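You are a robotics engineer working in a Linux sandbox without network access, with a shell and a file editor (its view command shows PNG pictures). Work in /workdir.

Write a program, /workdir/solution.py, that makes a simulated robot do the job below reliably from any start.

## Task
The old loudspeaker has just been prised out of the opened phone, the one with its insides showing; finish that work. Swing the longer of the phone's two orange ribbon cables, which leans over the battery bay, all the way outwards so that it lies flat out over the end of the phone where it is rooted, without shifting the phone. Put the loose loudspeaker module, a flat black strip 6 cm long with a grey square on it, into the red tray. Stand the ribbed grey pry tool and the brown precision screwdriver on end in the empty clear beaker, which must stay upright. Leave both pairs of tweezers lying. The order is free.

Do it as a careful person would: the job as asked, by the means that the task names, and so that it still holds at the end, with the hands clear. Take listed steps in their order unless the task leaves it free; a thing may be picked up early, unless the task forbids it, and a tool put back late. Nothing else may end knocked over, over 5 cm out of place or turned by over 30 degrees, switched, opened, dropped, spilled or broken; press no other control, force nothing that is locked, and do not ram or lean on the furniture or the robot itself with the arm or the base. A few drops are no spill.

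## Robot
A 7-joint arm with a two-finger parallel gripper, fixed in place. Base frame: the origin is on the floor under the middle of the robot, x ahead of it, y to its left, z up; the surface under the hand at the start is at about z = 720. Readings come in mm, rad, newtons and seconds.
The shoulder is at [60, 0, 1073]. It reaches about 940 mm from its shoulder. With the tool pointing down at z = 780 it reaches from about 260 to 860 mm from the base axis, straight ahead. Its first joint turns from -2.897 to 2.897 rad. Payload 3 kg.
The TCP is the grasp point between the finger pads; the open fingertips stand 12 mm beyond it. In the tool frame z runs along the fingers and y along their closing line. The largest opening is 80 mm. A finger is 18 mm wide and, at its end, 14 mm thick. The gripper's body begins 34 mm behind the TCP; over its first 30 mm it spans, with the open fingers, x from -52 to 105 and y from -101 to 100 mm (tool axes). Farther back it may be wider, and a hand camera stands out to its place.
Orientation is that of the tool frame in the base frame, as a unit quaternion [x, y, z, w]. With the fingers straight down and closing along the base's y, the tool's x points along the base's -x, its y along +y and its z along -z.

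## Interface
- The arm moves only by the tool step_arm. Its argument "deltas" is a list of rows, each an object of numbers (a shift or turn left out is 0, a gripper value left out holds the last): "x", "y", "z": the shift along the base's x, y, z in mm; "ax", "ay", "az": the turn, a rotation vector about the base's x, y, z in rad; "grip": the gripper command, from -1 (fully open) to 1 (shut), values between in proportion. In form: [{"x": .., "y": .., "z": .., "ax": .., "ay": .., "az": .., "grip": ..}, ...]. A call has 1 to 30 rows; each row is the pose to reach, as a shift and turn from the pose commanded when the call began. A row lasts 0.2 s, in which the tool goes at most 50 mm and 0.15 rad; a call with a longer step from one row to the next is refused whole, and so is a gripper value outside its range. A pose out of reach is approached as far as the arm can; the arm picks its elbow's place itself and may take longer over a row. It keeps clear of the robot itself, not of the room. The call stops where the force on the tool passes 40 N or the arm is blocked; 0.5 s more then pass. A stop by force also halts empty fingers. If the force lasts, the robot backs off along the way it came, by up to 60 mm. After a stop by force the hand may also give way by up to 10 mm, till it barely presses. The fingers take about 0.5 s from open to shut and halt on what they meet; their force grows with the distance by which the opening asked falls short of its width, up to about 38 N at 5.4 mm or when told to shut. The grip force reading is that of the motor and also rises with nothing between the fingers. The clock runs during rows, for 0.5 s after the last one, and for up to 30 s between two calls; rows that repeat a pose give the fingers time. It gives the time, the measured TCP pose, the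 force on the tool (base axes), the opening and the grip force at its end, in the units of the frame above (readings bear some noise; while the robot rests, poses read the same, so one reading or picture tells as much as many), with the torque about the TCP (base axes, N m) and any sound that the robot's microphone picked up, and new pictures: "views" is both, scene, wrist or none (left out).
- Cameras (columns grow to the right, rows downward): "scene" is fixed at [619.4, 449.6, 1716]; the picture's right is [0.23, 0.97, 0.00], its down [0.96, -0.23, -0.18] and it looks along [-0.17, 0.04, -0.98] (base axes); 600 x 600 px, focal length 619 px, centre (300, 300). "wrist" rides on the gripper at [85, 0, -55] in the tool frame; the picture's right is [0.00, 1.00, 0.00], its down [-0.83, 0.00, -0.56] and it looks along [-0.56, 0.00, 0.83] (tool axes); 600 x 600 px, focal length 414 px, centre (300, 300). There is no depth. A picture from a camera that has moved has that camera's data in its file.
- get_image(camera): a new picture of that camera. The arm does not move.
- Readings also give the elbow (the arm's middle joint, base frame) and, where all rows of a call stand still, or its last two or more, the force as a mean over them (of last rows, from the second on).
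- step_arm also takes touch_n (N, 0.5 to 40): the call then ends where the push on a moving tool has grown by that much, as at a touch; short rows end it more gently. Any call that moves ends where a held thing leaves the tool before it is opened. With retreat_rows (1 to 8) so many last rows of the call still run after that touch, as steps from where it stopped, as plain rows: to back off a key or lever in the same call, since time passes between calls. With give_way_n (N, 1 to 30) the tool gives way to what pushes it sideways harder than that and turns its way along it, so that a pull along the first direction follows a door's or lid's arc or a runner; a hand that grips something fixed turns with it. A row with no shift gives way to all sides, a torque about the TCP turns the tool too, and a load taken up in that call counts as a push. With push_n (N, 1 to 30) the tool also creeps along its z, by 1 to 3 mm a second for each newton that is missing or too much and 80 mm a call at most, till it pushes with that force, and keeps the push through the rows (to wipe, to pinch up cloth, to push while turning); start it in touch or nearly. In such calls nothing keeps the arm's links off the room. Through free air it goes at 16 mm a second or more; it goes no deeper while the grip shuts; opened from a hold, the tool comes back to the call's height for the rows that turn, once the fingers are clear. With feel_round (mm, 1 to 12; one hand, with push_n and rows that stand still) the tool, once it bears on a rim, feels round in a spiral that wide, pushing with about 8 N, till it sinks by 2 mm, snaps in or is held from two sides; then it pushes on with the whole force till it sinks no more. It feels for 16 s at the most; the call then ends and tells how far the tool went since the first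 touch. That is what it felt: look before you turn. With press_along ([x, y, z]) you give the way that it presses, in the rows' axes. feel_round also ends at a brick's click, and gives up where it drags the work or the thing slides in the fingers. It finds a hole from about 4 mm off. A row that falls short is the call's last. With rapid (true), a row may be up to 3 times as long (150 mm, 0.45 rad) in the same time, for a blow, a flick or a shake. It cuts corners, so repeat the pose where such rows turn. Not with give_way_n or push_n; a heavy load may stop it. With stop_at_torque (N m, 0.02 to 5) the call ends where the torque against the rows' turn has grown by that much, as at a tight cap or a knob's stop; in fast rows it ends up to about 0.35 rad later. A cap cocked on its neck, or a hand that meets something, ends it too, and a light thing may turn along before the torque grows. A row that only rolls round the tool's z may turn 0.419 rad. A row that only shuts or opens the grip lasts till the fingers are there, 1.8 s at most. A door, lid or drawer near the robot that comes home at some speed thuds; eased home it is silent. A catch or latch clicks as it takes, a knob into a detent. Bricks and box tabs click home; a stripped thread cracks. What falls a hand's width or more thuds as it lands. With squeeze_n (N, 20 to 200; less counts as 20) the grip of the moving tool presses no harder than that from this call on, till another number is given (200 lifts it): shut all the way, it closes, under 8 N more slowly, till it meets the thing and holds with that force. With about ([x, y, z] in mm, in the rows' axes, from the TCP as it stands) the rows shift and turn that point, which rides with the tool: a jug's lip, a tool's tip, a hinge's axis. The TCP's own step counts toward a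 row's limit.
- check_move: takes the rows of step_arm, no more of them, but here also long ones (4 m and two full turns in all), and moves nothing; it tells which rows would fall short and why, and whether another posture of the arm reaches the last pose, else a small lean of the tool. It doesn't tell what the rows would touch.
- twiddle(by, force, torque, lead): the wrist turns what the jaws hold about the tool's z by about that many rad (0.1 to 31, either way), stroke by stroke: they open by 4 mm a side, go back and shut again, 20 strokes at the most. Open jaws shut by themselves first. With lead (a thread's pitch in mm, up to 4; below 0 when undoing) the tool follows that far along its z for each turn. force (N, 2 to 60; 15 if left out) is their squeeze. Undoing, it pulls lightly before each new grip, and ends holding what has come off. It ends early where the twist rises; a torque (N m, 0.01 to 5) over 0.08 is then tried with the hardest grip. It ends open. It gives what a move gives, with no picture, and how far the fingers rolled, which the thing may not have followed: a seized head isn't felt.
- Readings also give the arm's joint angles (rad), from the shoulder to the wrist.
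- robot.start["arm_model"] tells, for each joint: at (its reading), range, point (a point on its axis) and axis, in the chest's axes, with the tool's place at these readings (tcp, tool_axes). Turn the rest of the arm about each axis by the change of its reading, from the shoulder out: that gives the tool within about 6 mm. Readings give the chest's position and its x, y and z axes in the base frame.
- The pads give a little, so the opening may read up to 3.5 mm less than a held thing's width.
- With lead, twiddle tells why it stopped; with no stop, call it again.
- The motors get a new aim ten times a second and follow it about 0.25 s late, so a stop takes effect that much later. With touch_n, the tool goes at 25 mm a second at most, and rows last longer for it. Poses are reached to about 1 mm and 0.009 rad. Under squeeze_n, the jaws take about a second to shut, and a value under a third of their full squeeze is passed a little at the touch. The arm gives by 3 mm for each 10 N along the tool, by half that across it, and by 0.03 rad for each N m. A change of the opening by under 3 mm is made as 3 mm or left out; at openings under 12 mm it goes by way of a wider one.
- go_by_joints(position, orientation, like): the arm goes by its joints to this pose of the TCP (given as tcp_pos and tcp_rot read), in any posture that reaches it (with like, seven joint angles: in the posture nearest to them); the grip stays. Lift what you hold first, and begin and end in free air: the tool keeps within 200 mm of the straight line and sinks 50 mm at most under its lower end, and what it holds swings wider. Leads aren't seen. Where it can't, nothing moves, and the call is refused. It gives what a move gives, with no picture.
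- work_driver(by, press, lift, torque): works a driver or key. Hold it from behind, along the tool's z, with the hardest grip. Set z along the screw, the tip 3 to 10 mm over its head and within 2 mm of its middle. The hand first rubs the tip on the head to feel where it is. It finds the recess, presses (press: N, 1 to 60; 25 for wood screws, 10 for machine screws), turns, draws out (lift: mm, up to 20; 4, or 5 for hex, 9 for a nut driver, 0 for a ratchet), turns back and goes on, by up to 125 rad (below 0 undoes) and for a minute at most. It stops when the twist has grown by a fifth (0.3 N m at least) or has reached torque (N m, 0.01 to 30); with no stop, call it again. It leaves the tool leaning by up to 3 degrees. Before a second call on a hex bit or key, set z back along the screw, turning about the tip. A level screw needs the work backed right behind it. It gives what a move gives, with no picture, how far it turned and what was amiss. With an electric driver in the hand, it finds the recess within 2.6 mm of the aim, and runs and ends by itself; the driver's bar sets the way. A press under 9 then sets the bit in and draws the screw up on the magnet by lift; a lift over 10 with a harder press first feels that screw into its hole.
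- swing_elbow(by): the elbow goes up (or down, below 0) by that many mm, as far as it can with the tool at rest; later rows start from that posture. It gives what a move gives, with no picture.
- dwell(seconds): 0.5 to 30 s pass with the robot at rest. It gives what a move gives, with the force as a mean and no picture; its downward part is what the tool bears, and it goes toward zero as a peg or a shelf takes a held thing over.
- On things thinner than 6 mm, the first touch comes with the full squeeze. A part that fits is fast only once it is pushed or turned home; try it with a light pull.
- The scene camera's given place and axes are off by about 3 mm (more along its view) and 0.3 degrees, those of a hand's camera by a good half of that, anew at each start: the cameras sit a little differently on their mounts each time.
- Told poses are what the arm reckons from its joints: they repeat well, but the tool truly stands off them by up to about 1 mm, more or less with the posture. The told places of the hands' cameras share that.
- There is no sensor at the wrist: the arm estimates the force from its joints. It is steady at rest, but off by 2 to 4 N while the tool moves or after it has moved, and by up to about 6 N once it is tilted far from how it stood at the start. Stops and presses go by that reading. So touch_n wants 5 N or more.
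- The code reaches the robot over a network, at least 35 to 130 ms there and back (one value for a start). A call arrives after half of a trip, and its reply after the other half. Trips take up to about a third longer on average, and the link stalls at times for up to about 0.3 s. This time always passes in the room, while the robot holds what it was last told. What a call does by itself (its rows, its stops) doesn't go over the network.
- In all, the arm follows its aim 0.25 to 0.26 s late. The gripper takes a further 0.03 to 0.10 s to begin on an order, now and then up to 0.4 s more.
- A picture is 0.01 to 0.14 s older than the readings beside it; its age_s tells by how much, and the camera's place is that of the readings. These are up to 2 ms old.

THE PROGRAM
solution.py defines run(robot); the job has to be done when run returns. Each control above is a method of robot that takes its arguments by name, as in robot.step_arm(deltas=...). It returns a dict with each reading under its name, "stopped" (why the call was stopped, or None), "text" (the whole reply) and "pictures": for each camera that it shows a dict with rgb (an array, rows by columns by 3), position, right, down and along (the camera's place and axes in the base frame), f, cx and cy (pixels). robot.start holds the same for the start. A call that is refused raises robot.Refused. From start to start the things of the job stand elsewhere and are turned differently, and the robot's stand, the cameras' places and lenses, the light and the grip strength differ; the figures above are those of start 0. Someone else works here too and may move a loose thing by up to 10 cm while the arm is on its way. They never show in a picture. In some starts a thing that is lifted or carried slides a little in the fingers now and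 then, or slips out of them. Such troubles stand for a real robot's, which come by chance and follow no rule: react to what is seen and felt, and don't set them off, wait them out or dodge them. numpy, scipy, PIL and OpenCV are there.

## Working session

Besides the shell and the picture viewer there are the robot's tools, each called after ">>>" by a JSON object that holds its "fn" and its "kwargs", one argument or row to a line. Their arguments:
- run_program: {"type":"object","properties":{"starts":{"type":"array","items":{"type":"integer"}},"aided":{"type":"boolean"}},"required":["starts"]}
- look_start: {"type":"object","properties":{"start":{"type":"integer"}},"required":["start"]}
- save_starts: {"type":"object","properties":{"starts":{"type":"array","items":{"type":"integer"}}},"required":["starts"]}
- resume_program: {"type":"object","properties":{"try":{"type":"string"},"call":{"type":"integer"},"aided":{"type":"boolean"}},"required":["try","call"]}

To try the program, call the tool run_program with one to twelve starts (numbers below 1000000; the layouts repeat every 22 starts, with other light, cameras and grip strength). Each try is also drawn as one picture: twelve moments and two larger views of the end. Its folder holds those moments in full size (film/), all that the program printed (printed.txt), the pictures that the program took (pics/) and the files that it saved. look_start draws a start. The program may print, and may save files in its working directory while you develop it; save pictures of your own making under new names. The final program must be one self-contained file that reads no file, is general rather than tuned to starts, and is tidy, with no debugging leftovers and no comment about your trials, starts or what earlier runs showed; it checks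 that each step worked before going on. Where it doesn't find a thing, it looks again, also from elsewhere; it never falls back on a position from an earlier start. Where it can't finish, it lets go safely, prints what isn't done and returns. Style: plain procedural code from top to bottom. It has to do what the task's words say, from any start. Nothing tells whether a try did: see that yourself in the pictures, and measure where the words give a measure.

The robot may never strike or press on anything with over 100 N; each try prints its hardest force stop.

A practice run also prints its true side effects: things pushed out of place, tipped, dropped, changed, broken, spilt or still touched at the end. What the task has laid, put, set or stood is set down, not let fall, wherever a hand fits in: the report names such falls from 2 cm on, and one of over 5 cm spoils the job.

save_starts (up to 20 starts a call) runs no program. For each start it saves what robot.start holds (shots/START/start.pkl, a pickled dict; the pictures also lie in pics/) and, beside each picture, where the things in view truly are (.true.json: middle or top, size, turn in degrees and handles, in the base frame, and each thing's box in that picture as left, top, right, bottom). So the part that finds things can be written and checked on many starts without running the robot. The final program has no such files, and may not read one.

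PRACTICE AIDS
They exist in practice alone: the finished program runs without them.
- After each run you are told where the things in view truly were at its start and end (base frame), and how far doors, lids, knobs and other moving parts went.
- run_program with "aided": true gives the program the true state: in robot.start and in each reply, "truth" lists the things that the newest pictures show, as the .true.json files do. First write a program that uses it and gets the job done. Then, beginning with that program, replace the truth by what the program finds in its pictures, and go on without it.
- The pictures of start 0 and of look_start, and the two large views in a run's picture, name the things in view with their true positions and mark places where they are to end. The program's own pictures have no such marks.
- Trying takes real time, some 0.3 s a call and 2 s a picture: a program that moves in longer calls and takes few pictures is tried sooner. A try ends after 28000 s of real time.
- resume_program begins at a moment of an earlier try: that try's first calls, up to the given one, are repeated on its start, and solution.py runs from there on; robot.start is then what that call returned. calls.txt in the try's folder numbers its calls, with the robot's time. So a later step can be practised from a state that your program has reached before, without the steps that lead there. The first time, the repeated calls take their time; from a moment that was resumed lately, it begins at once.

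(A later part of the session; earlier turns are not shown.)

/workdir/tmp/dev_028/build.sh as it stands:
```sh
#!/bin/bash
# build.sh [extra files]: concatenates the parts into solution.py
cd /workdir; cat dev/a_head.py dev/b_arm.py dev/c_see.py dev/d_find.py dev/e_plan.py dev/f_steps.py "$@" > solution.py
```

```bash
cd /workdir && dev/build.sh && wc -l solution.py dev/*.py && cat dev/a_head.py dev/b_arm.py
```

```text
  1189 solution.py
    58 dev/a_head.py
   222 dev/b_arm.py
   348 dev/c_see.py
   137 dev/d_find.py
   218 dev/e_plan.py
   206 dev/f_steps.py
    29 dev/x_drop.py
    78 dev/y_debug.py
    17 dev/z_collect.py
    21 dev/z_probe.py
    15 dev/z_resume.py
  2538 total
"""Finishes the phone job: ribbon cable out flat, loudspeaker into the tray, two tools into the beaker.

Lengths are in mm and angles in rad, in the robot's base frame unless a comment says otherwise.
"""
from itertools import product
from types import SimpleNamespace

import cv2
import numpy as np
from scipy import fft, ndimage, optimize
from scipy.spatial.transform import Rotation

UP = np.array([0.0, 0.0, 1.0])
ALL_ROUND = np.arange(24) * np.pi / 12
TABLE = 720.0
CEILING = TABLE + 175.0                           # the things around the work stay under this
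CAMERA_AT = np.array([85.0, 0.0, -55.0])          # hand camera, tool frame
CAMERA_ALONG = np.array([-0.563, 0.0, 0.826])
PAD_FACE = (9.0, 9.2, -5.9)                       # the side of a pad that this camera sees: its back, tip and root

BEAKER_RADIUS, BEAKER_FOOT, BEAKER_HEIGHT, BEAKER_FLOOR = 39.5, 36.0, 115.0, 4.0
TRAY_HEIGHT, TRAY_FLOOR = 50.0, 3.0
BULKY_HEIGHT = 60.0

# Colours are log brightness, redness and blueness, each relative to the table's wood.
BLACK, GREY, STEEL = (-0.95, -0.11, 0.39), (-0.15, -0.1, 0.35), (-0.12, -0.16, 0.42)
GREEN, COPPER, RED = (-1.0, -0.3, 0.33), (-0.65, 0.23, 0.1), (-0.95, 0.75, 0.33)
BRONZE, BRASS, DULL_BROWN = (-0.42, 0.01, 0.11), (-0.75, 0.04, -0.03), (-0.62, -0.03, 0.22)
EMPHASIS = np.array([1.0, 2.0, 2.0])
TINT = np.array([0.0, 0.03, -0.09])               # of what is seen through the beaker's wall

# Each thing as seen from above: the height of its outline over the table, the map scale for a search,
# the least match that counts, and its patches (from and to along it, from and to across it, colour).
PHONE = SimpleNamespace(name="opened phone", height=5.0, scale=3.0, least=0.45, patches=[
    (-75, 75, -36.5, 36.5, BLACK), (-37, 48, -33, 35, GREY), (-21, 36, 9, 14, BLACK), (10, 47, -28, -20, COPPER),
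    (-61, -42, -6, 22, GREY), (-61, -54, -31, -9, GREY), (53, 68, -25, -7, GREY), (50, 72, 0, 22, GREEN)])
TRAY = SimpleNamespace(name="red tray", height=TRAY_HEIGHT, scale=4.0, least=0.75, patches=[
    (-120, 120, -95, 95, RED)])
SPEAKER = SimpleNamespace(name="loudspeaker", height=3.0, scale=2.0, least=0.6, patches=[
    (-29.5, 0, -10.5, 10.5, BLACK), (0, 21, -10.5, 10.5, BLACK), (21, 29.5, -8, 6, BLACK), (-24, -6, -8.5, 6.5, GREY)])
DRIVER = SimpleNamespace(name="screwdriver", height=6.5, scale=2.0, least=0.3, patches=[
    (-54, -13, -5, 5, BRONZE), (-13, 10, -6.2, 6.2, BRONZE), (10, 30, -6.2, 6.2, BRONZE), (30, 38, -4, 4, BRONZE),
    (38, 58.5, -0.9, 0.9, BRONZE), (-58.5, -52, -7.5, 7.5, BRASS), (-50, -43, -5, 5, (-1.1, -0.09, 0.33))])
PRY = SimpleNamespace(name="pry tool", height=4.5, scale=2.0, least=0.35, patches=[
    (-80, -63, -4.5, 4.5, DULL_BROWN), (-63, -28, -4.5, 4.5, STEEL), (-28, 6, -4.5, 4.5, STEEL),
    (6, 40, -4.5, 4.5, STEEL), (40, 58, -3.8, 3.8, DULL_BROWN), (58, 78, -2, 2, (-0.25, -0.05, 0.27))])
BEAKER = SimpleNamespace(name="beaker", least=0.5)
TOOLS = (DRIVER, PRY)

# How each loose thing is held: the height of its middle, and the places along it with the width there.
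# The tools can be stood up only from a place behind the last figure.
SPEAKER.middle, SPEAKER.width, SPEAKER.holds = 1.5, 21.0, (0, -7, 7, -14, 14, -20, -24)
DRIVER.middle, DRIVER.width, DRIVER.holds, DRIVER.top = 7.0, 10.0, (-39, -35, -30, -24, -10, 5, 18), -34
PRY.middle, PRY.width, PRY.holds, PRY.top = 4.5, 9.0, (-54, -46, -34, -24, -14, -5, 3, 10, 20), -45

HINGE = np.array([49.1, 26.7, 7.0])               # root of the long cable: along and across the phone, and up
BENCH = 480.0                                     # half the side of the square that the scene camera is searched in
NOTHING = SimpleNamespace(corner=np.zeros(2), scale=1.0, field=np.full((1, 1), 999.0))      # an empty chart


# ---------------------------------------------------------------- geometry and the arm

def check(condition, trouble):
    if not condition:
        raise RuntimeError(trouble)


def doubt(job, condition, place, trouble):
    """A check by a faint sign, which yields once the thing has been found at the same place again."""
    if not condition and all(np.linalg.norm(place - earlier) > 6 for earlier in job.doubted):
        job.doubted.append(place)
        raise RuntimeError(trouble)


def turn(vector):
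    return Rotation.from_rotvec(vector).as_matrix()


def turn_between(start, end):
    return Rotation.from_matrix(end @ np.swapaxes(start, -1, -2)).as_rotvec()


def level(angle):
    return np.array([np.cos(angle), np.sin(angle), 0.0])


def bearing(vector):
    return np.arctan2(vector[1], vector[0])


def hand_axes(heading, lean=0.0, roll=0.0):
    """Tool axes with the camera looking towards heading; lean swings the fingers that way, roll to the left."""
    ahead = level(heading)
    left = np.cross(UP, ahead)
    return turn(ahead * roll) @ turn(-left * lean) @ np.column_stack([-ahead, left, -UP])


def forward(job, joints):
    """For rows of joint angles: the TCP, the tool axes, and each joint's point and axis."""
    model = job.model
    rotation = np.tile(np.eye(3), (len(joints), 1, 1))
    shift = np.tile(job.chest, (len(joints), 1))
    points, axes = [], []
    for j in range(7):
        points.append(rotation @ model["point"][j] + shift)
        axes.append(rotation @ model["axis"][j])
        step = turn(axes[j] * (joints[:, j:j + 1] - model["at"][j]))
        rotation = step @ rotation
        shift = np.einsum("nij,nj->ni", step, shift - points[j]) + points[j]
    return (rotation @ model["tcp"] + shift, rotation @ model["tool_axes"].T,
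            np.stack(points, 1), np.stack(axes, 1))


def postures(job, places, frames):
    """Elbow-up joint angles for rows of poses, and which poses they reach with room to spare."""
    low, high = job.model["range"][:, 0] + 0.12, job.model["range"][:, 1] - 0.12
    low[3] = 0.56
    wrists = places - 207 * frames[:, :, 2] - job.shoulder
    swing = np.arctan2(wrists[:, 1], wrists[:, 0])
    roll = swing - np.arctan2(-frames[:, 0, 1], frames[:, 1, 1])
    middle = (low[6] + high[6]) / 2
    joints = np.tile([0.0, 0.7, 0.0, 1.5, 0.0, 1.0, 0.0], (len(places), 1))
    joints[:, 0], joints[:, 6] = swing, (roll - middle + np.pi) % (2 * np.pi) - np.pi + middle
    freedom = np.tile([1.0, 1.0, 0.2, 1.0, 1.0, 1.0, 1.0], (len(places), 1))
    weight = freedom
    for _ in range(40):
        tcp, tool, points, axes = forward(job, joints)
        error = np.hstack([(places - tcp) / 300, turn_between(tool, frames)])
        jacobian = np.concatenate([np.cross(axes, tcp[:, None] - points) / 300, axes], 2) * weight[:, :, None]
        normal = np.swapaxes(jacobian, 1, 2) @ jacobian + 0.002 * np.eye(6)
        step = weight * (jacobian @ np.linalg.solve(normal, error[:, :, None]))[:, :, 0]
        wanted = joints + step / np.maximum(1, np.abs(step).max(1, keepdims=True) / 0.3)
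        joints = np.clip(wanted, low, high)
        weight = np.where(joints == wanted, freedom, 0.05)
    return joints, np.abs(error).max(1) < 0.003


def note(job, reply):
    job.reply = reply
    job.place = np.array(reply["tcp_pos"], float)
    job.frame = Rotation.from_quat(reply["tcp_rot"]).as_matrix()
    job.joints = np.array(reply["joint angles"], float)
    job.opening = reply["opening"]


def follow(job, poses, opening=None, **options):
    """Runs the tool through closely spaced poses; False if it was stopped on the way."""
    for first in range(0, len(poses), 30):
        rows = []
        for place, frame in poses[first:first + 30]:
            values = [*(place - job.place), *turn_between(job.frame, frame)]
            rows.append(dict(zip(("x", "y", "z", "ax", "ay", "az"), map(float, values))))
            if opening is not None:
                rows[-1]["grip"] = float(1 - opening / 40)
        note(job, job.robot.step_arm(deltas=rows, **options))
        check(job.opening > job.width - 4, "it slipped out of the fingers")
        if job.reply["stopped"]:
            return False
    return True


def grip(job, opening):
    note(job, job.robot.step_arm(deltas=[{"grip": float(1 - opening / 40)}] * 2))


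def path(stations, pace):
    """Poses along straight lines through the stations, the first left out, at most pace apart."""
    poses = []
    for start, end in zip(stations, stations[1:]):
        shift, twist = end[0] - start[0], turn_between(start[1], end[1])
        count = int(max(1, np.ceil(np.linalg.norm(shift) / pace), np.ceil(np.linalg.norm(twist) / 0.11)))
        poses += [(start[0] + shift * k / count, turn(twist * k / count) @ start[1]) for k in range(1, count + 1)]
    return poses


def is_at(job, place, frame):
    return np.linalg.norm(job.place - place) < 3 and np.linalg.norm(turn_between(job.frame, frame)) < 0.04


def move(job, place, frame=None, pace=30.0, **options):
    """Goes straight to a pose; True if it got there."""
    frame = job.frame if frame is None else frame
    return follow(job, path([(job.place, job.frame), (place, frame)], pace), **options) and is_at(job, place, frame)


def skyline(job, points):
    """The height that is safe over each point. The beaker gets a wide berth, as someone may have moved it."""
    beaker = np.linalg.norm((points - job.beaker.place)[:, :2], axis=1) < BEAKER_RADIUS + 70
    bulky = distance_on(job.bulky, points) < 20
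    unproven = np.linalg.norm((points - job.origin[0])[:, :2], axis=1) > 170
    rim = np.abs(outside(TRAY, job.tray, points) + 4) < 16
    return TABLE + np.select([beaker | bulky & unproven, bulky, rim], [CEILING - TABLE, 88, TRAY_HEIGHT + 10], 35)


def raised(job, place, frame, low=False):
    """The place, lifted till the hand and what it holds are over the ceiling, or if low, over the skyline."""
    points = place + np.vstack([hand_shape(job.opening), WRIST, job.load]) @ frame.T
    return place + UP * max(0.0, ((skyline(job, points) if low else CEILING) - points[:, 2]).max())


def route(job, place, frame):
    """Poses from above the hand to above a pose, the way the joints would go, and the joint angles at the end.

    A held thing is kept as low as may be, so that it can't fall far.
    """
    goal = postures(job, (place if job.width else raised(job, place, frame))[None], frame[None])[0][0]
    count = int(np.abs(goal - job.joints).max() / 0.2) + 2
    between = list(zip(*forward(job, np.linspace(job.joints, goal, count))[:2]))[1:-1]
    way = [(job.place, job.frame), *between, (place, frame)]
    if not job.width:
        return [(raised(job, at, axes), axes) for at, axes in way], goal
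    way = way[:1] + path(way, 24.0)
    lifts = ndimage.maximum_filter1d([raised(job, at, axes, low=True)[2] - at[2] for at, axes in way], 3)
    return [(at + lift * UP, axes) for (at, axes), lift in zip(way, lifts)], goal


def travel(job, place, frame, opening=None):
    """Goes up, over the bench and gently down to a pose."""
    way, goal = route(job, place, frame)
    if way[0][0][2] > job.place[2] + 2:
        move(job, *way[0])
        check(job.place[2] > way[0][0][2] - 20, "the hand could not rise")
    follow(job, path([(job.place, job.frame), *way[1:]], 38.0), opening)
    if not is_at(job, *way[-1]) or (not job.width and np.abs(job.joints - goal).max() > 0.7):
        move(job, raised(job, job.place, job.frame) + 35 * UP)
        note(job, job.robot.go_by_joints(position=(raised(job, place, frame) + 35 * UP).tolist(), like=goal.tolist(),
                                         orientation=Rotation.from_matrix(frame).as_quat().tolist()))
        move(job, *way[-1])
    if not is_at(job, place, frame):
        check(move(job, place, frame, pace=5.0, touch_n=12), "the hand did not get to its place")


def lower(job, place, beyond):
    """Lowers the hand gently to a place and a little beyond; how far over the place it came to rest."""
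    if move(job, place + 7 * UP, pace=5.0, touch_n=9):
        move(job, place - beyond * UP, pace=1.0, touch_n=5)
    return job.place[2] - place[2]


def block(x, y, z, spacing):
    """Points on the faces of a box."""
    ticks = [np.linspace(a, b, int(np.ceil(abs(b - a) / spacing)) + 1) for a, b in (x, y, z)]
    grid = np.stack(np.meshgrid(*ticks, indexing="ij"), -1)
    inside = np.zeros(grid.shape[:3], bool)
    inside[1:-1, 1:-1, 1:-1] = True
    return grid[~inside]


HAND_BODY = np.vstack([
    block((-23, 23), (-103, 103), (-52, -34), 6), block((-31, 31), (-103, 103), (-110, -66), 15),
    block((-53, -32), (-17, 17), (-84, -47), 7), block((74, 104), (-14, 14), (-84, -55), 8),
    block((30, 74), (-6, 6), (-98, -76), 12), block((-70, 45), (-85, 50), (-160, -114), 25)])
WRIST = block((-105, 105), (-105, 105), (-207, -207), 53)
PAD = block((-9, 9), (0, 0), (-8, 12), 1.0)
FINGER = np.vstack([block((-9, 9), (0, 14), (-8, 12), 4.7), block((-10, 10), (8, 20), (-17, -12), 5),
                    block((-10.5, 10.5), (12, 26), (-33, -22), 5.5)])


def hand_shape(opening):
    finger = FINGER + [0, opening / 2, 0]
    return np.vstack([finger, finger * [1, -1, 1], HAND_BODY])


def look_from(job, target, height, facing):
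    """A hand pose from which the camera sees the target from above, or slantwise if it is to face a given way."""
    outward = bearing(target - job.shoulder)
    places, frames, costs = [], [], []
    for heading, lean, slant, spread in product(outward + np.arange(-1.8, 3.3, 0.3), (-0.3, 0, 0.3),
                                                (0.1, 0.3, 0.5, 0.7), (0, 0.3)):
        frame = turn(np.cross(level(outward), UP) * spread) @ hand_axes(heading, lean)
        sight = (level(heading) * np.sin(slant) - UP * np.cos(slant)) @ frame
        aside = np.linalg.norm(sight - CAMERA_ALONG)
        if aside < 0.36 and sight @ np.cross(CAMERA_ALONG, [0, 1, 0]) < 0.05:
            places.append(raised(job, target - frame @ (sight * height / np.cos(slant) + CAMERA_AT), frame))
            frames.append(frame)
            fault = slant if facing is None else 3 * (0.7 - slant + np.linalg.norm(level(heading) - level(facing)))
            costs.append(fault + aside + 0.3 * spread)
    joints, reached = postures(job, np.array(places), np.array(frames))
    costs = np.array(costs) + 0.12 * np.abs(joints - job.joints).max(1) + 9 * ~reached
    return (places[costs.argmin()], frames[costs.argmin()]) if reached.any() else None
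```

```bash
cd /workdir && cat dev/e_plan.py
```

```text
# ---------------------------------------------------------------- choosing poses

def gaps(job, points):
    """How far points are from the beaker, the tray, bulky things, those if very tall, and flat things."""
    height = points[..., 2] - TABLE
    radius = np.linalg.norm((points - job.beaker.place)[..., :2], axis=-1)
    wall = np.interp(height, (0, BEAKER_HEIGHT), (BEAKER_FOOT, BEAKER_RADIUS)) - 2
    bulky = distance_on(job.bulky, points)
    sideways = (np.maximum(radius - BEAKER_RADIUS, wall - radius), np.abs(outside(TRAY, job.tray, points) + 4) - 4,
                bulky, bulky, distance_on(job.flat, points))
    tops = (BEAKER_HEIGHT, TRAY_HEIGHT, BULKY_HEIGHT, 160, 9)
    return np.stack([np.where((side > 0) & (height > top), np.hypot(side, height - top), np.maximum(side, height - top))
                     for side, top in zip(sideways, tops)], -1)


def crowding(least_gaps):
    """The cost of coming that near to each kind of thing."""
    return (np.maximum(0, [10, 8, 7, 0, 2] - least_gaps) ** 2 * [0.15, 0.12, 0.08, 0.0002, 0.15]).sum(-1)


def cheapest(job, options, load_margin=0.0):
    """Of options with poses, an opening and a cost, the best that the arm reaches with hand, load and forearm clear.

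    Places that were tried before cost more, so that a step that failed is done differently the next time.
    """
    starts = np.array([option.poses[0][0] for option in options])
    repeats = (np.linalg.norm(starts[:, None] - job.tried, axis=2) < 7).sum(1)
    for option, count in zip(options, repeats):
        option.cost += 2.0 * count
    options = sorted(options, key=lambda option: option.cost)
    best, best_cost = None, 15.0 + 2.0 * repeats.max()
    for first in range(0, len(options), 150):
        batch = [option for option in options[first:first + 150] if option.cost < best_cost]
        if not batch:
            break
        places, frames = (np.array([[pose[k] for pose in option.poses] for option in batch]) for k in (0, 1))
        to_base = np.swapaxes(frames, 2, 3)
        hands = np.array([hand_shape(option.opening) for option in batch])
        least = gaps(job, places[:, :, None] + hands[:, None] @ to_base).min((1, 2))
        if len(job.load):
            loads = places[:, :1, None] + job.load @ to_base[:, :1]
            least = np.minimum(least, gaps(job, loads).min((1, 2)) - load_margin)
        over_table = (places[:, :, None] + HAND_BODY @ to_base)[..., 2].min((1, 2)) - TABLE
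        costs = [option.cost for option in batch] + crowding(least) + 0.3 * np.maximum(0, 8 - over_table) ** 2
        hopeful = np.flatnonzero(costs < best_cost)
        if not len(hopeful):
            continue
        joints, reached = postures(job, places[hopeful].reshape(-1, 3), frames[hopeful].reshape(-1, 3, 3))
        elbow, wrist, flange = np.moveaxis(forward(job, joints)[2][:, (3, 5, 6)], 1, 0)
        arm = np.stack([flange] + [wrist + (elbow - wrist) * share for share in (0, 0.15, 0.3, 0.5)], 1)
        arm = (arm[:, :, None] + 65 * np.vstack([np.eye(3), -np.eye(3)])).reshape(len(hopeful), -1, 3)
        leaps = np.abs(np.diff(joints.reshape(len(hopeful), -1, 7), axis=1)).max((1, 2), initial=0)
        costs = (costs[hopeful] + crowding(gaps(job, arm).min(1) - [10, 10, 10, 10, 20])
                 + 99 * (~reached.reshape(len(hopeful), -1).all(1) | (leaps > 3.0)))
        if costs.min() < best_cost:
            best, best_cost = batch[hopeful[costs.argmin()]], costs.min()
    check(best, "there is no room for the hand")
    job.tried = np.vstack([job.tried, best.poses[0][0]])
    return best


def carried(pose, thing, to):
    """The pose after moving along with a thing from one place and heading to another."""
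    spin = turn(UP * (to.heading - thing.heading))
    return to.place + spin @ (pose[0] - thing.place), spin @ pose[1]


def grasp_pose(spot, frame, opening, height):
    """The pose with the fingertips on the table in which the pads meet a thing of that height at the spot."""
    lowest = (hand_shape(opening)[:2 * len(FINGER)] @ frame[2]).min()
    pad = PAD @ frame.T
    miss = np.abs(pad[:, 2] - lowest - height)
    contact = pad[miss < miss.min() + 0.7].mean(0)
    return spot - [contact[0], contact[1], lowest], frame


def speaker_grasps(thing):
    """Ways to take the loudspeaker by its edges; only a nearly upright hand fits into the tray."""
    options = []
    for quarter, skew, lean in product(range(4), (0, -0.12, 0.12, -0.25, 0.25), np.arange(-0.87, 0.6, 0.087)):
        if quarter % 2 and skew:
            continue
        width, holds = (59.0, (0,)) if quarter % 2 else (SPEAKER.width, SPEAKER.holds)
        opening = width + 14 + 25 * abs(skew)
        frame = hand_axes(thing.heading + quarter * np.pi / 2 + skew, lean)
        place = grasp_pose(thing.place, frame, opening, SPEAKER.middle)[0]
        options += [SimpleNamespace(poses=[(place + hold * level(thing.heading), frame)], opening=opening, width=width,
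                                    cost=0.03 * abs(hold) + 2 * abs(lean) + 4 * abs(skew) + quarter % 2,
                                    final=abs(lean) < 0.36) for hold in holds]
    return options


def tool_grasps(shape, thing, draw=0.0):
    """Ways to take a tool, then drawing it back; only a slanting hold near its top can stand it in the beaker."""
    along = level(thing.heading)
    options = []
    for side, lean, roll in product((0, np.pi), np.arange(-0.87, 0.6, 0.087), np.arange(-5, 6) * 0.047):
        opening = shape.width + max(7.5, 13 - 50 * abs(roll))
        bite = shape.middle - (opening / 2 + 14) * abs(roll)
        if bite < 1.2:
            continue
        frame = hand_axes(thing.heading + side, lean, roll)
        place = grasp_pose(thing.place, frame, opening, shape.middle)[0]
        forwards = np.arcsin(frame[:, 2] @ along)
        for hold in shape.holds:
            final = hold <= shape.top and forwards > 0.5 and bite > 4
            cost = 0.4 * (shape.middle - bite)
            if final:
                cost += 3 * abs(forwards - 0.76) + 0.05 * (hold - shape.holds[0])
            else:
                cost += abs(lean) + 0.01 * abs(hold + 15)
            poses = [(place + hold * along, frame)]
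            if draw:
                poses.append((place + (hold - draw) * along + (1 + 15 * abs(roll)) * UP,
                              hand_axes(thing.heading + side, lean, 1.6 * roll)))
            options.append(SimpleNamespace(poses=poses, opening=opening, width=shape.width, cost=cost, final=final))
    return options


def grasps(job, shape, thing):
    """Ways to take a thing; the pry tool is drawn out from under whatever lies on its blade."""
    if shape is SPEAKER:
        return speaker_grasps(thing)
    blade = thing.place + np.outer((55, 65, 75), level(thing.heading))
    return tool_grasps(shape, thing, 24.0 if shape is PRY and distance_on(job.flat, blade).min() < 14 else 0.0)


def choose_free_spot(job, shape, thing, grasp):
    """A pose that lays the held thing on bare wood, where a final grasp has room."""
    spots = grid(thing.place, 330, 15.0).reshape(-1, 3)
    spots = spots[(gaps(job, spots)[:, 0] > 40) & (outside(TRAY, job.tray, spots) > 40)]
    spots = spots[distance_on(job.flat, spots) > 12]
    u0, u1, v0, v1 = outline(shape)
    footprint = block((u0, u1), (v0, v1), (0, 0), 5)
    regrasp = min(grasps(job, shape, thing), key=lambda option: (not option.final, option.cost)).poses[0]
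    options = []
    for twist in ALL_ROUND - np.pi:
        room = distance_on(job.flat, spots[:, None] + footprint @ turn(UP * (thing.heading + twist)).T).min(1)
        costs = (0.012 * np.maximum(0, 26 - room) ** 2 + 0.004 * np.linalg.norm(spots - thing.place, axis=1)
                 + 0.3 * abs(twist))
        for k in np.flatnonzero(room > 4):
            to = SimpleNamespace(place=spots[k], heading=thing.heading + twist)
            options.append(SimpleNamespace(poses=[carried(grasp.poses[0], thing, to), carried(regrasp, thing, to)],
                                           opening=grasp.width + 14, cost=costs[k], place=to.place))
    check(options, "there is no free spot on the table")
    return cheapest(job, options)


def choose_spot_in_tray(job, thing, grasp):
    """A pose that lays the held loudspeaker on the tray's floor, best one that is reached low over the rim."""
    options = []
    for along, across, twist in product((0, -25, 25, -55, 55), (0, -25, 25, -50, 50), ALL_ROUND):
        spot = job.tray.place + turn(UP * job.tray.heading) @ [along, across, TRAY_FLOOR]
        place, frame = carried(grasp.poses[0], thing, SimpleNamespace(place=spot, heading=job.tray.heading + twist))
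        cost = (0.006 * np.hypot(along, across) + 0.1 * np.linalg.norm(turn_between(job.frame, frame))
                + 0.015 * (raised(job, place, frame, low=True) - place)[2])
        for tilt in (0, 0.15, 0.3):
            tilted = turn(np.cross(level(bearing(spot - job.shoulder)), UP) * tilt) @ frame
            lowest = (np.vstack([job.load, hand_shape(grasp.width)]) @ tilted[2]).min()
            options.append(SimpleNamespace(poses=[(np.array([*place[:2], spot[2] - lowest]), tilted)], place=spot,
                                           opening=grasp.width + 12, cost=cost + 10 * tilt))
    return cheapest(job, options, load_margin=10.0)


def choose_spot_in_beaker(job, foot, down):
    """A pose that holds the tool on end in the beaker, leaning a little away from the hand.

    The tool's lower end and its direction are given in the tool frame.
    """
    taken = job.beaker.place + np.vstack([np.zeros((0, 3)), *job.stood.values()])
    across = UP - down[2] * down
    across /= np.linalg.norm(across)
    own = np.column_stack([down, across, np.cross(down, across)])
    options = []
    for heading, tilt in product(ALL_ROUND, (0.08, 0.16, 0.24)):
        ahead = level(heading)
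        left = np.cross(UP, ahead)
        frame = turn(left * tilt) @ np.column_stack([-UP, ahead, -left]) @ own.T
        aside = np.linalg.norm(turn_between(job.frame, frame))
        for back, side, drop in product((4, 11, 18), (0, -15, 15) if len(taken) else (0,), (0, 4, 8, 11, 14, 17, 24)):
            spot = job.beaker.place - back * ahead + side * left + (BEAKER_FLOOR + drop) * UP
            shaft = spot + np.outer((0, 40, 80, 120), ahead * tilt)
            near = np.linalg.norm((taken[:, None] - shaft)[..., :2], axis=2).min(initial=99)
            cost = 0.4 * drop + 0.02 * back + 0.1 * aside + 0.03 * max(0, 17 - near) ** 2
            poses = [(at - frame @ foot, frame) for at in (spot, np.array([*spot[:2], CEILING + 20]))]
            options.append(SimpleNamespace(poses=poses, cost=cost, drop=drop, opening=20.0))
    return cheapest(job, options, load_margin=5.0)


def cable_point(phone, angle, radius):
    """A point of the straight cable when it stands at that angle from lying flat outwards."""
    own = np.stack([np.cos(angle), 0.15 + 0.12 * np.cos(angle), np.sin(angle)], -1) * np.expand_dims(radius, -1)
    return phone.place + (HINGE + own) @ turn(UP * phone.heading).T


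def sweep_pose(phone, degrees, radius, lean, roll, spin, last_spin):
    """The pose of the shut fingers at a point of the sweep. They start out slanting and end upright."""
    share = np.clip((150 - degrees) / 75, 0, 1)
    frame = (hand_axes(phone.heading + np.pi, -lean * (1 - share), roll * (1 - share))
             @ turn(UP * (spin + (last_spin - spin) * share)))
    return cable_point(phone, np.radians(degrees), radius) - 12 * frame[:, 2], frame


def choose_sweep(job, phone):
    """Poses that slip the fingertips under the cable's free end, swing it over and smooth it down."""
    arc = [(165, 102), (162, 89)] + [(a, np.interp(a, (0, 30, 90, 160), (46, 55, 72, 76))) for a in range(160, 0, -6)]
    arc.append((1, 46))
    options = []
    for lean, roll, spin, extra in product((0.7, 0.58, 0.46, 0.34), (0, -0.2, 0.2, -0.4, 0.4),
                                           (0, -0.4, 0.4, -0.8, 0.8), (0, -0.5, 0.5, -1.0, 1.0)):
        hand = lean, roll, spin, spin + extra
        options.append(SimpleNamespace(poses=[sweep_pose(phone, *arc[k], *hand) for k in (0, 2, 5, 9, 14, 22, -1)],
                                       cost=10 * (0.7 - lean) + 4 * abs(roll) + 2.5 * abs(spin) + 0.5 * abs(extra),
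                                       opening=0.0, hand=hand))
    hand = cheapest(job, options).hand
    return [sweep_pose(phone, *station, *hand) for station in arc]
```

```bash
cd /workdir && cat dev/f_steps.py
```

```text
# ---------------------------------------------------------------- the steps

def confirm(job, shape, thing):
    """The thing as the hand camera sees it from close by, which must be where it was."""
    job.view = take(job, "wrist")
    seen = refine(job.view, shape, thing)
    if shape in TOOLS:
        seen = trace(job.view, shape, seen)
    check(seen.score > 0.6 * shape.least and np.linalg.norm(seen.place - thing.place) < 7
          and abs(seen.heading - thing.heading) < 0.08, f"the {shape.name} is not where it was")
    return seen


def swing_cable(job, shape):
    job.phone = locate(job, shape, job.phone.place)
    job.flat = chart_flat(job, shape, job.phone)
    poses = choose_sweep(job, job.phone)
    travel(job, poses[0][0] + 60 * UP, poses[0][1], opening=0.0)
    confirm(job, shape, job.phone)
    check(move(job, *poses[0], pace=8.0), "the fingers did not get to the cable")
    way = path(poses, 8.0)
    check(follow(job, way[:-4]), "the fingers were stopped on their way round")
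    follow(job, path(way[-5:], 1.5), touch_n=6)
    move(job, job.place + 40 * UP, pace=10.0)


def cable_angle(job, shape):
    """The angle in degrees by which the long cable stands up from lying flat outwards.

    It is judged from the side, and from other sides if glare hides its colour.
    """
    angles, radii = np.meshgrid(np.arange(-14, 171, 1.0), np.arange(30, 86, 2.0), indexing="ij")
    for aside in (-1.57, 1.57, -2.2, 0.95):
        if look(job, cable_point(job.phone, 0.0, 30.0), 230, facing=job.phone.heading + aside):
            phone = search(job.view, shape, job.phone.place, 130)[0]
            layers = sample(job.view, cable_point(phone, np.radians(angles), radii))
            orange = ((layers[..., 1] > 0.2) & (layers[..., 2] < 0.05)).mean(1)
            if phone.score > 0.4 * shape.least and orange.max() > 0.6:
                job.phone = phone
                return angles[orange > orange.max() - 0.1, 0].mean()
    raise RuntimeError("the cable does not show stretched out")


def check_cable(job, shape):
    check(cable_angle(job, shape) < 7, "the cable does not lie flat")


def pick_up(job, shape, thing, grasp):
    """Takes the thing and lifts it a little; returns it and the grasp as they were just before."""
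    travel(job, grasp.poses[0][0] + 60 * UP, grasp.poses[0][1], grasp.opening)
    seen = confirm(job, shape, thing)
    grasp.poses = [carried(pose, thing, seen) for pose in grasp.poses]
    place, frame = grasp.poses[0]
    move(job, place + 60 * UP, frame)
    check(lower(job, place, 4.0) < min(2.5 + 4 * job.attempt, 13), "the fingers met something above the table")
    grip(job, 0.0)
    check(abs(job.opening - grasp.width + 1.0) < 4.5, f"the fingers did not close on the {shape.name}")
    if shape in TOOLS:                            # it may have been slid along between the open fingers
        view = take(job, "wrist")
        doubt(job, soundness(view, shape, trace(view, shape, seen)) > 0.3, seen.place, f"the {shape.name} has shifted")
    u0, u1, v0, v1 = outline(shape)
    body = block((u0, u1), (v0, v1), (0, 2 * shape.middle), 8) @ turn(UP * seen.heading).T
    job.load, job.width = (seen.place + body - job.place) @ job.frame, job.opening
    job.origin = grasp.poses[0] = job.place, job.frame
    for place, frame in grasp.poses[1:]:
        check(move(job, place, frame, pace=4.0), f"the {shape.name} is caught")
        job.origin = job.place, job.frame
    move(job, job.place + 25 * UP, pace=6.0)
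    return seen


def let_go(job, opening):
    """Opens the fingers and lifts the hand straight off."""
    job.load, job.width = np.zeros((0, 3)), 0.0
    grip(job, opening)
    move(job, job.place + 30 * UP, pace=6.0)


def lay_down(job, place, frame):
    travel(job, place + 30 * UP, frame)
    check(lower(job, place, 8.0) < 8, "something is in the way where it was to be laid")
    move(job, job.place + 1.2 * UP)
    let_go(job, job.width + 13)


def fetch(job, shape):
    """Gets the thing into a final grasp, by way of a free spot on the table if it lies awkwardly."""
    for detour in (3.0, 7.0, 9.0):
        thing = locate(job, shape, job.hints.pop(shape.name, None))
        job.flat = chart_flat(job, shape, thing)
        options = grasps(job, shape, thing)
        for option in options:
            option.cost += 0 if option.final else detour
        grasp = cheapest(job, options)
        thing = pick_up(job, shape, thing, grasp)
        if grasp.final:
            return thing, grasp
        spot = choose_free_spot(job, shape, thing, grasp)
        lay_down(job, *spot.poses[0])
        job.hints[shape.name] = spot.place
    raise RuntimeError(f"no good hold on the {shape.name}")


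def stow_speaker(job, shape):
    job.tray = locate(job, TRAY, job.tray.place)
    job.set_down = False
    thing, grasp = fetch(job, shape)
    job.flat = NOTHING
    lay_down(job, *choose_spot_in_tray(job, thing, grasp).poses[0])
    job.set_down = True


def check_speaker(job, shape):
    check(job.set_down, f"the {shape.name} has not been set down")
    job.tray = locate(job, TRAY, job.tray.place)
    seen = search(job.view, shape, job.tray.place, 110)[0]
    check(seen.score > shape.least and outside(TRAY, job.tray, seen.place) < -10,
          f"the {shape.name} is not in the tray")


def stand_tool(job, shape):
    thing, grasp = fetch(job, shape)
    place, frame = grasp.poses[0]
    down = level(thing.heading) @ frame
    foot = (thing.place + shape.middle * UP - place) @ frame + outline(shape)[1] * down
    job.flat = NOTHING
    spot = choose_spot_in_beaker(job, foot, down)
    place, frame = spot.poses[0]
    travel(job, place + 45 * UP, frame)
    walls = walls_show(take(job, "wrist"), job.beaker)
    doubt(job, walls > 0.3, job.beaker.place, "the beaker does not show around the tool")
    check(lower(job, place, 0.0 if spot.drop else 6.0) < 12, f"the {shape.name} does not go down into the beaker")
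    let_go(job, spot.opening)


def check_tool(job, shape):
    """Looks into the beaker, from above and if need be from three sides."""
    job.stood.pop(shape.name, None)
    job.beaker = locate(job, BEAKER, job.beaker.place)
    for facing in (None, np.pi, np.pi / 2, 0.0):
        if facing is None or look(job, job.beaker.place + 50 * UP, 220, facing=facing):
            seen = standing(job.view, shape, job.beaker)
            if seen.score > (0.45 if facing is None else 0.55):
                job.stood[shape.name] = seen.axis - job.beaker.place
                return
    raise RuntimeError(f"the {shape.name} does not stand in the beaker")


def put_back(job):
    lay_down(job, *job.origin)


def free_hand(job):
    """Sets down what is still held right where the hand is, and opens the fingers."""
    if job.width:
        job.width = 0.0
        lower(job, np.array([*job.place[:2], TABLE + 12]), 0.0)
    let_go(job, min(max(job.opening + 6, 22.0), 80.0))


def succeeds(job, action, *arguments):
    """Runs an action, and tells its trouble if there is any."""
    try:
        action(job, *arguments)
    except (RuntimeError, job.robot.Refused) as trouble:
        print(f"{action.__name__}: {trouble}")
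        return False
    return True


def accomplish(job, shape, step, verify):
    """Tries a step until its result is seen to hold."""
    for job.attempt in range(6):
        if succeeds(job, survey) and not succeeds(job, step, shape):
            if job.opening < job.width - 4:
                job.width = 0.0
            if not (job.width and succeeds(job, put_back)):
                succeeds(job, free_hand)
        if job.phone and succeeds(job, verify, shape):
            return True
    return False


def run(robot):
    model = {key: np.array(value, float) for key, value in robot.start["arm_model"].items()}
    chest = np.array(robot.start["chest position"], float)
    camera = robot.start["pictures"]["scene"]
    eye, sight = np.array(camera["position"], float), np.array(camera["along"], float)
    job = SimpleNamespace(robot=robot, model=model, chest=chest, shoulder=chest + model["point"][1],
                          middle=eye + sight * (TABLE - eye[2]) / sight[2], scene_shift=np.zeros(3),
                          camera_at=CAMERA_AT, beaker=None, phone=None, load=np.zeros((0, 3)), width=0.0,
                          hints={}, stood={}, tried=np.zeros((0, 3)), doubted=[], set_down=False)
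    note(job, robot.start)
    job.camera_at = camera_place(job, robot.start["pictures"]["wrist"])
    steps = (("lay the ribbon cable out flat", PHONE, swing_cable, check_cable),
             ("put the loudspeaker into the tray", SPEAKER, stow_speaker, check_speaker),
             ("stand the screwdriver in the beaker", DRIVER, stand_tool, check_tool),
             ("stand the pry tool in the beaker", PRY, stand_tool, check_tool))
    for _, shape, step, verify in steps:
        accomplish(job, shape, step, verify)
    undone = [title for title, shape, step, verify in steps
              if not (job.phone and succeeds(job, verify, shape) or accomplish(job, shape, step, verify))]
    move(job, raised(job, job.place, job.frame))
    print("Not done: " + "; ".join(undone) if undone else "All done.")
```

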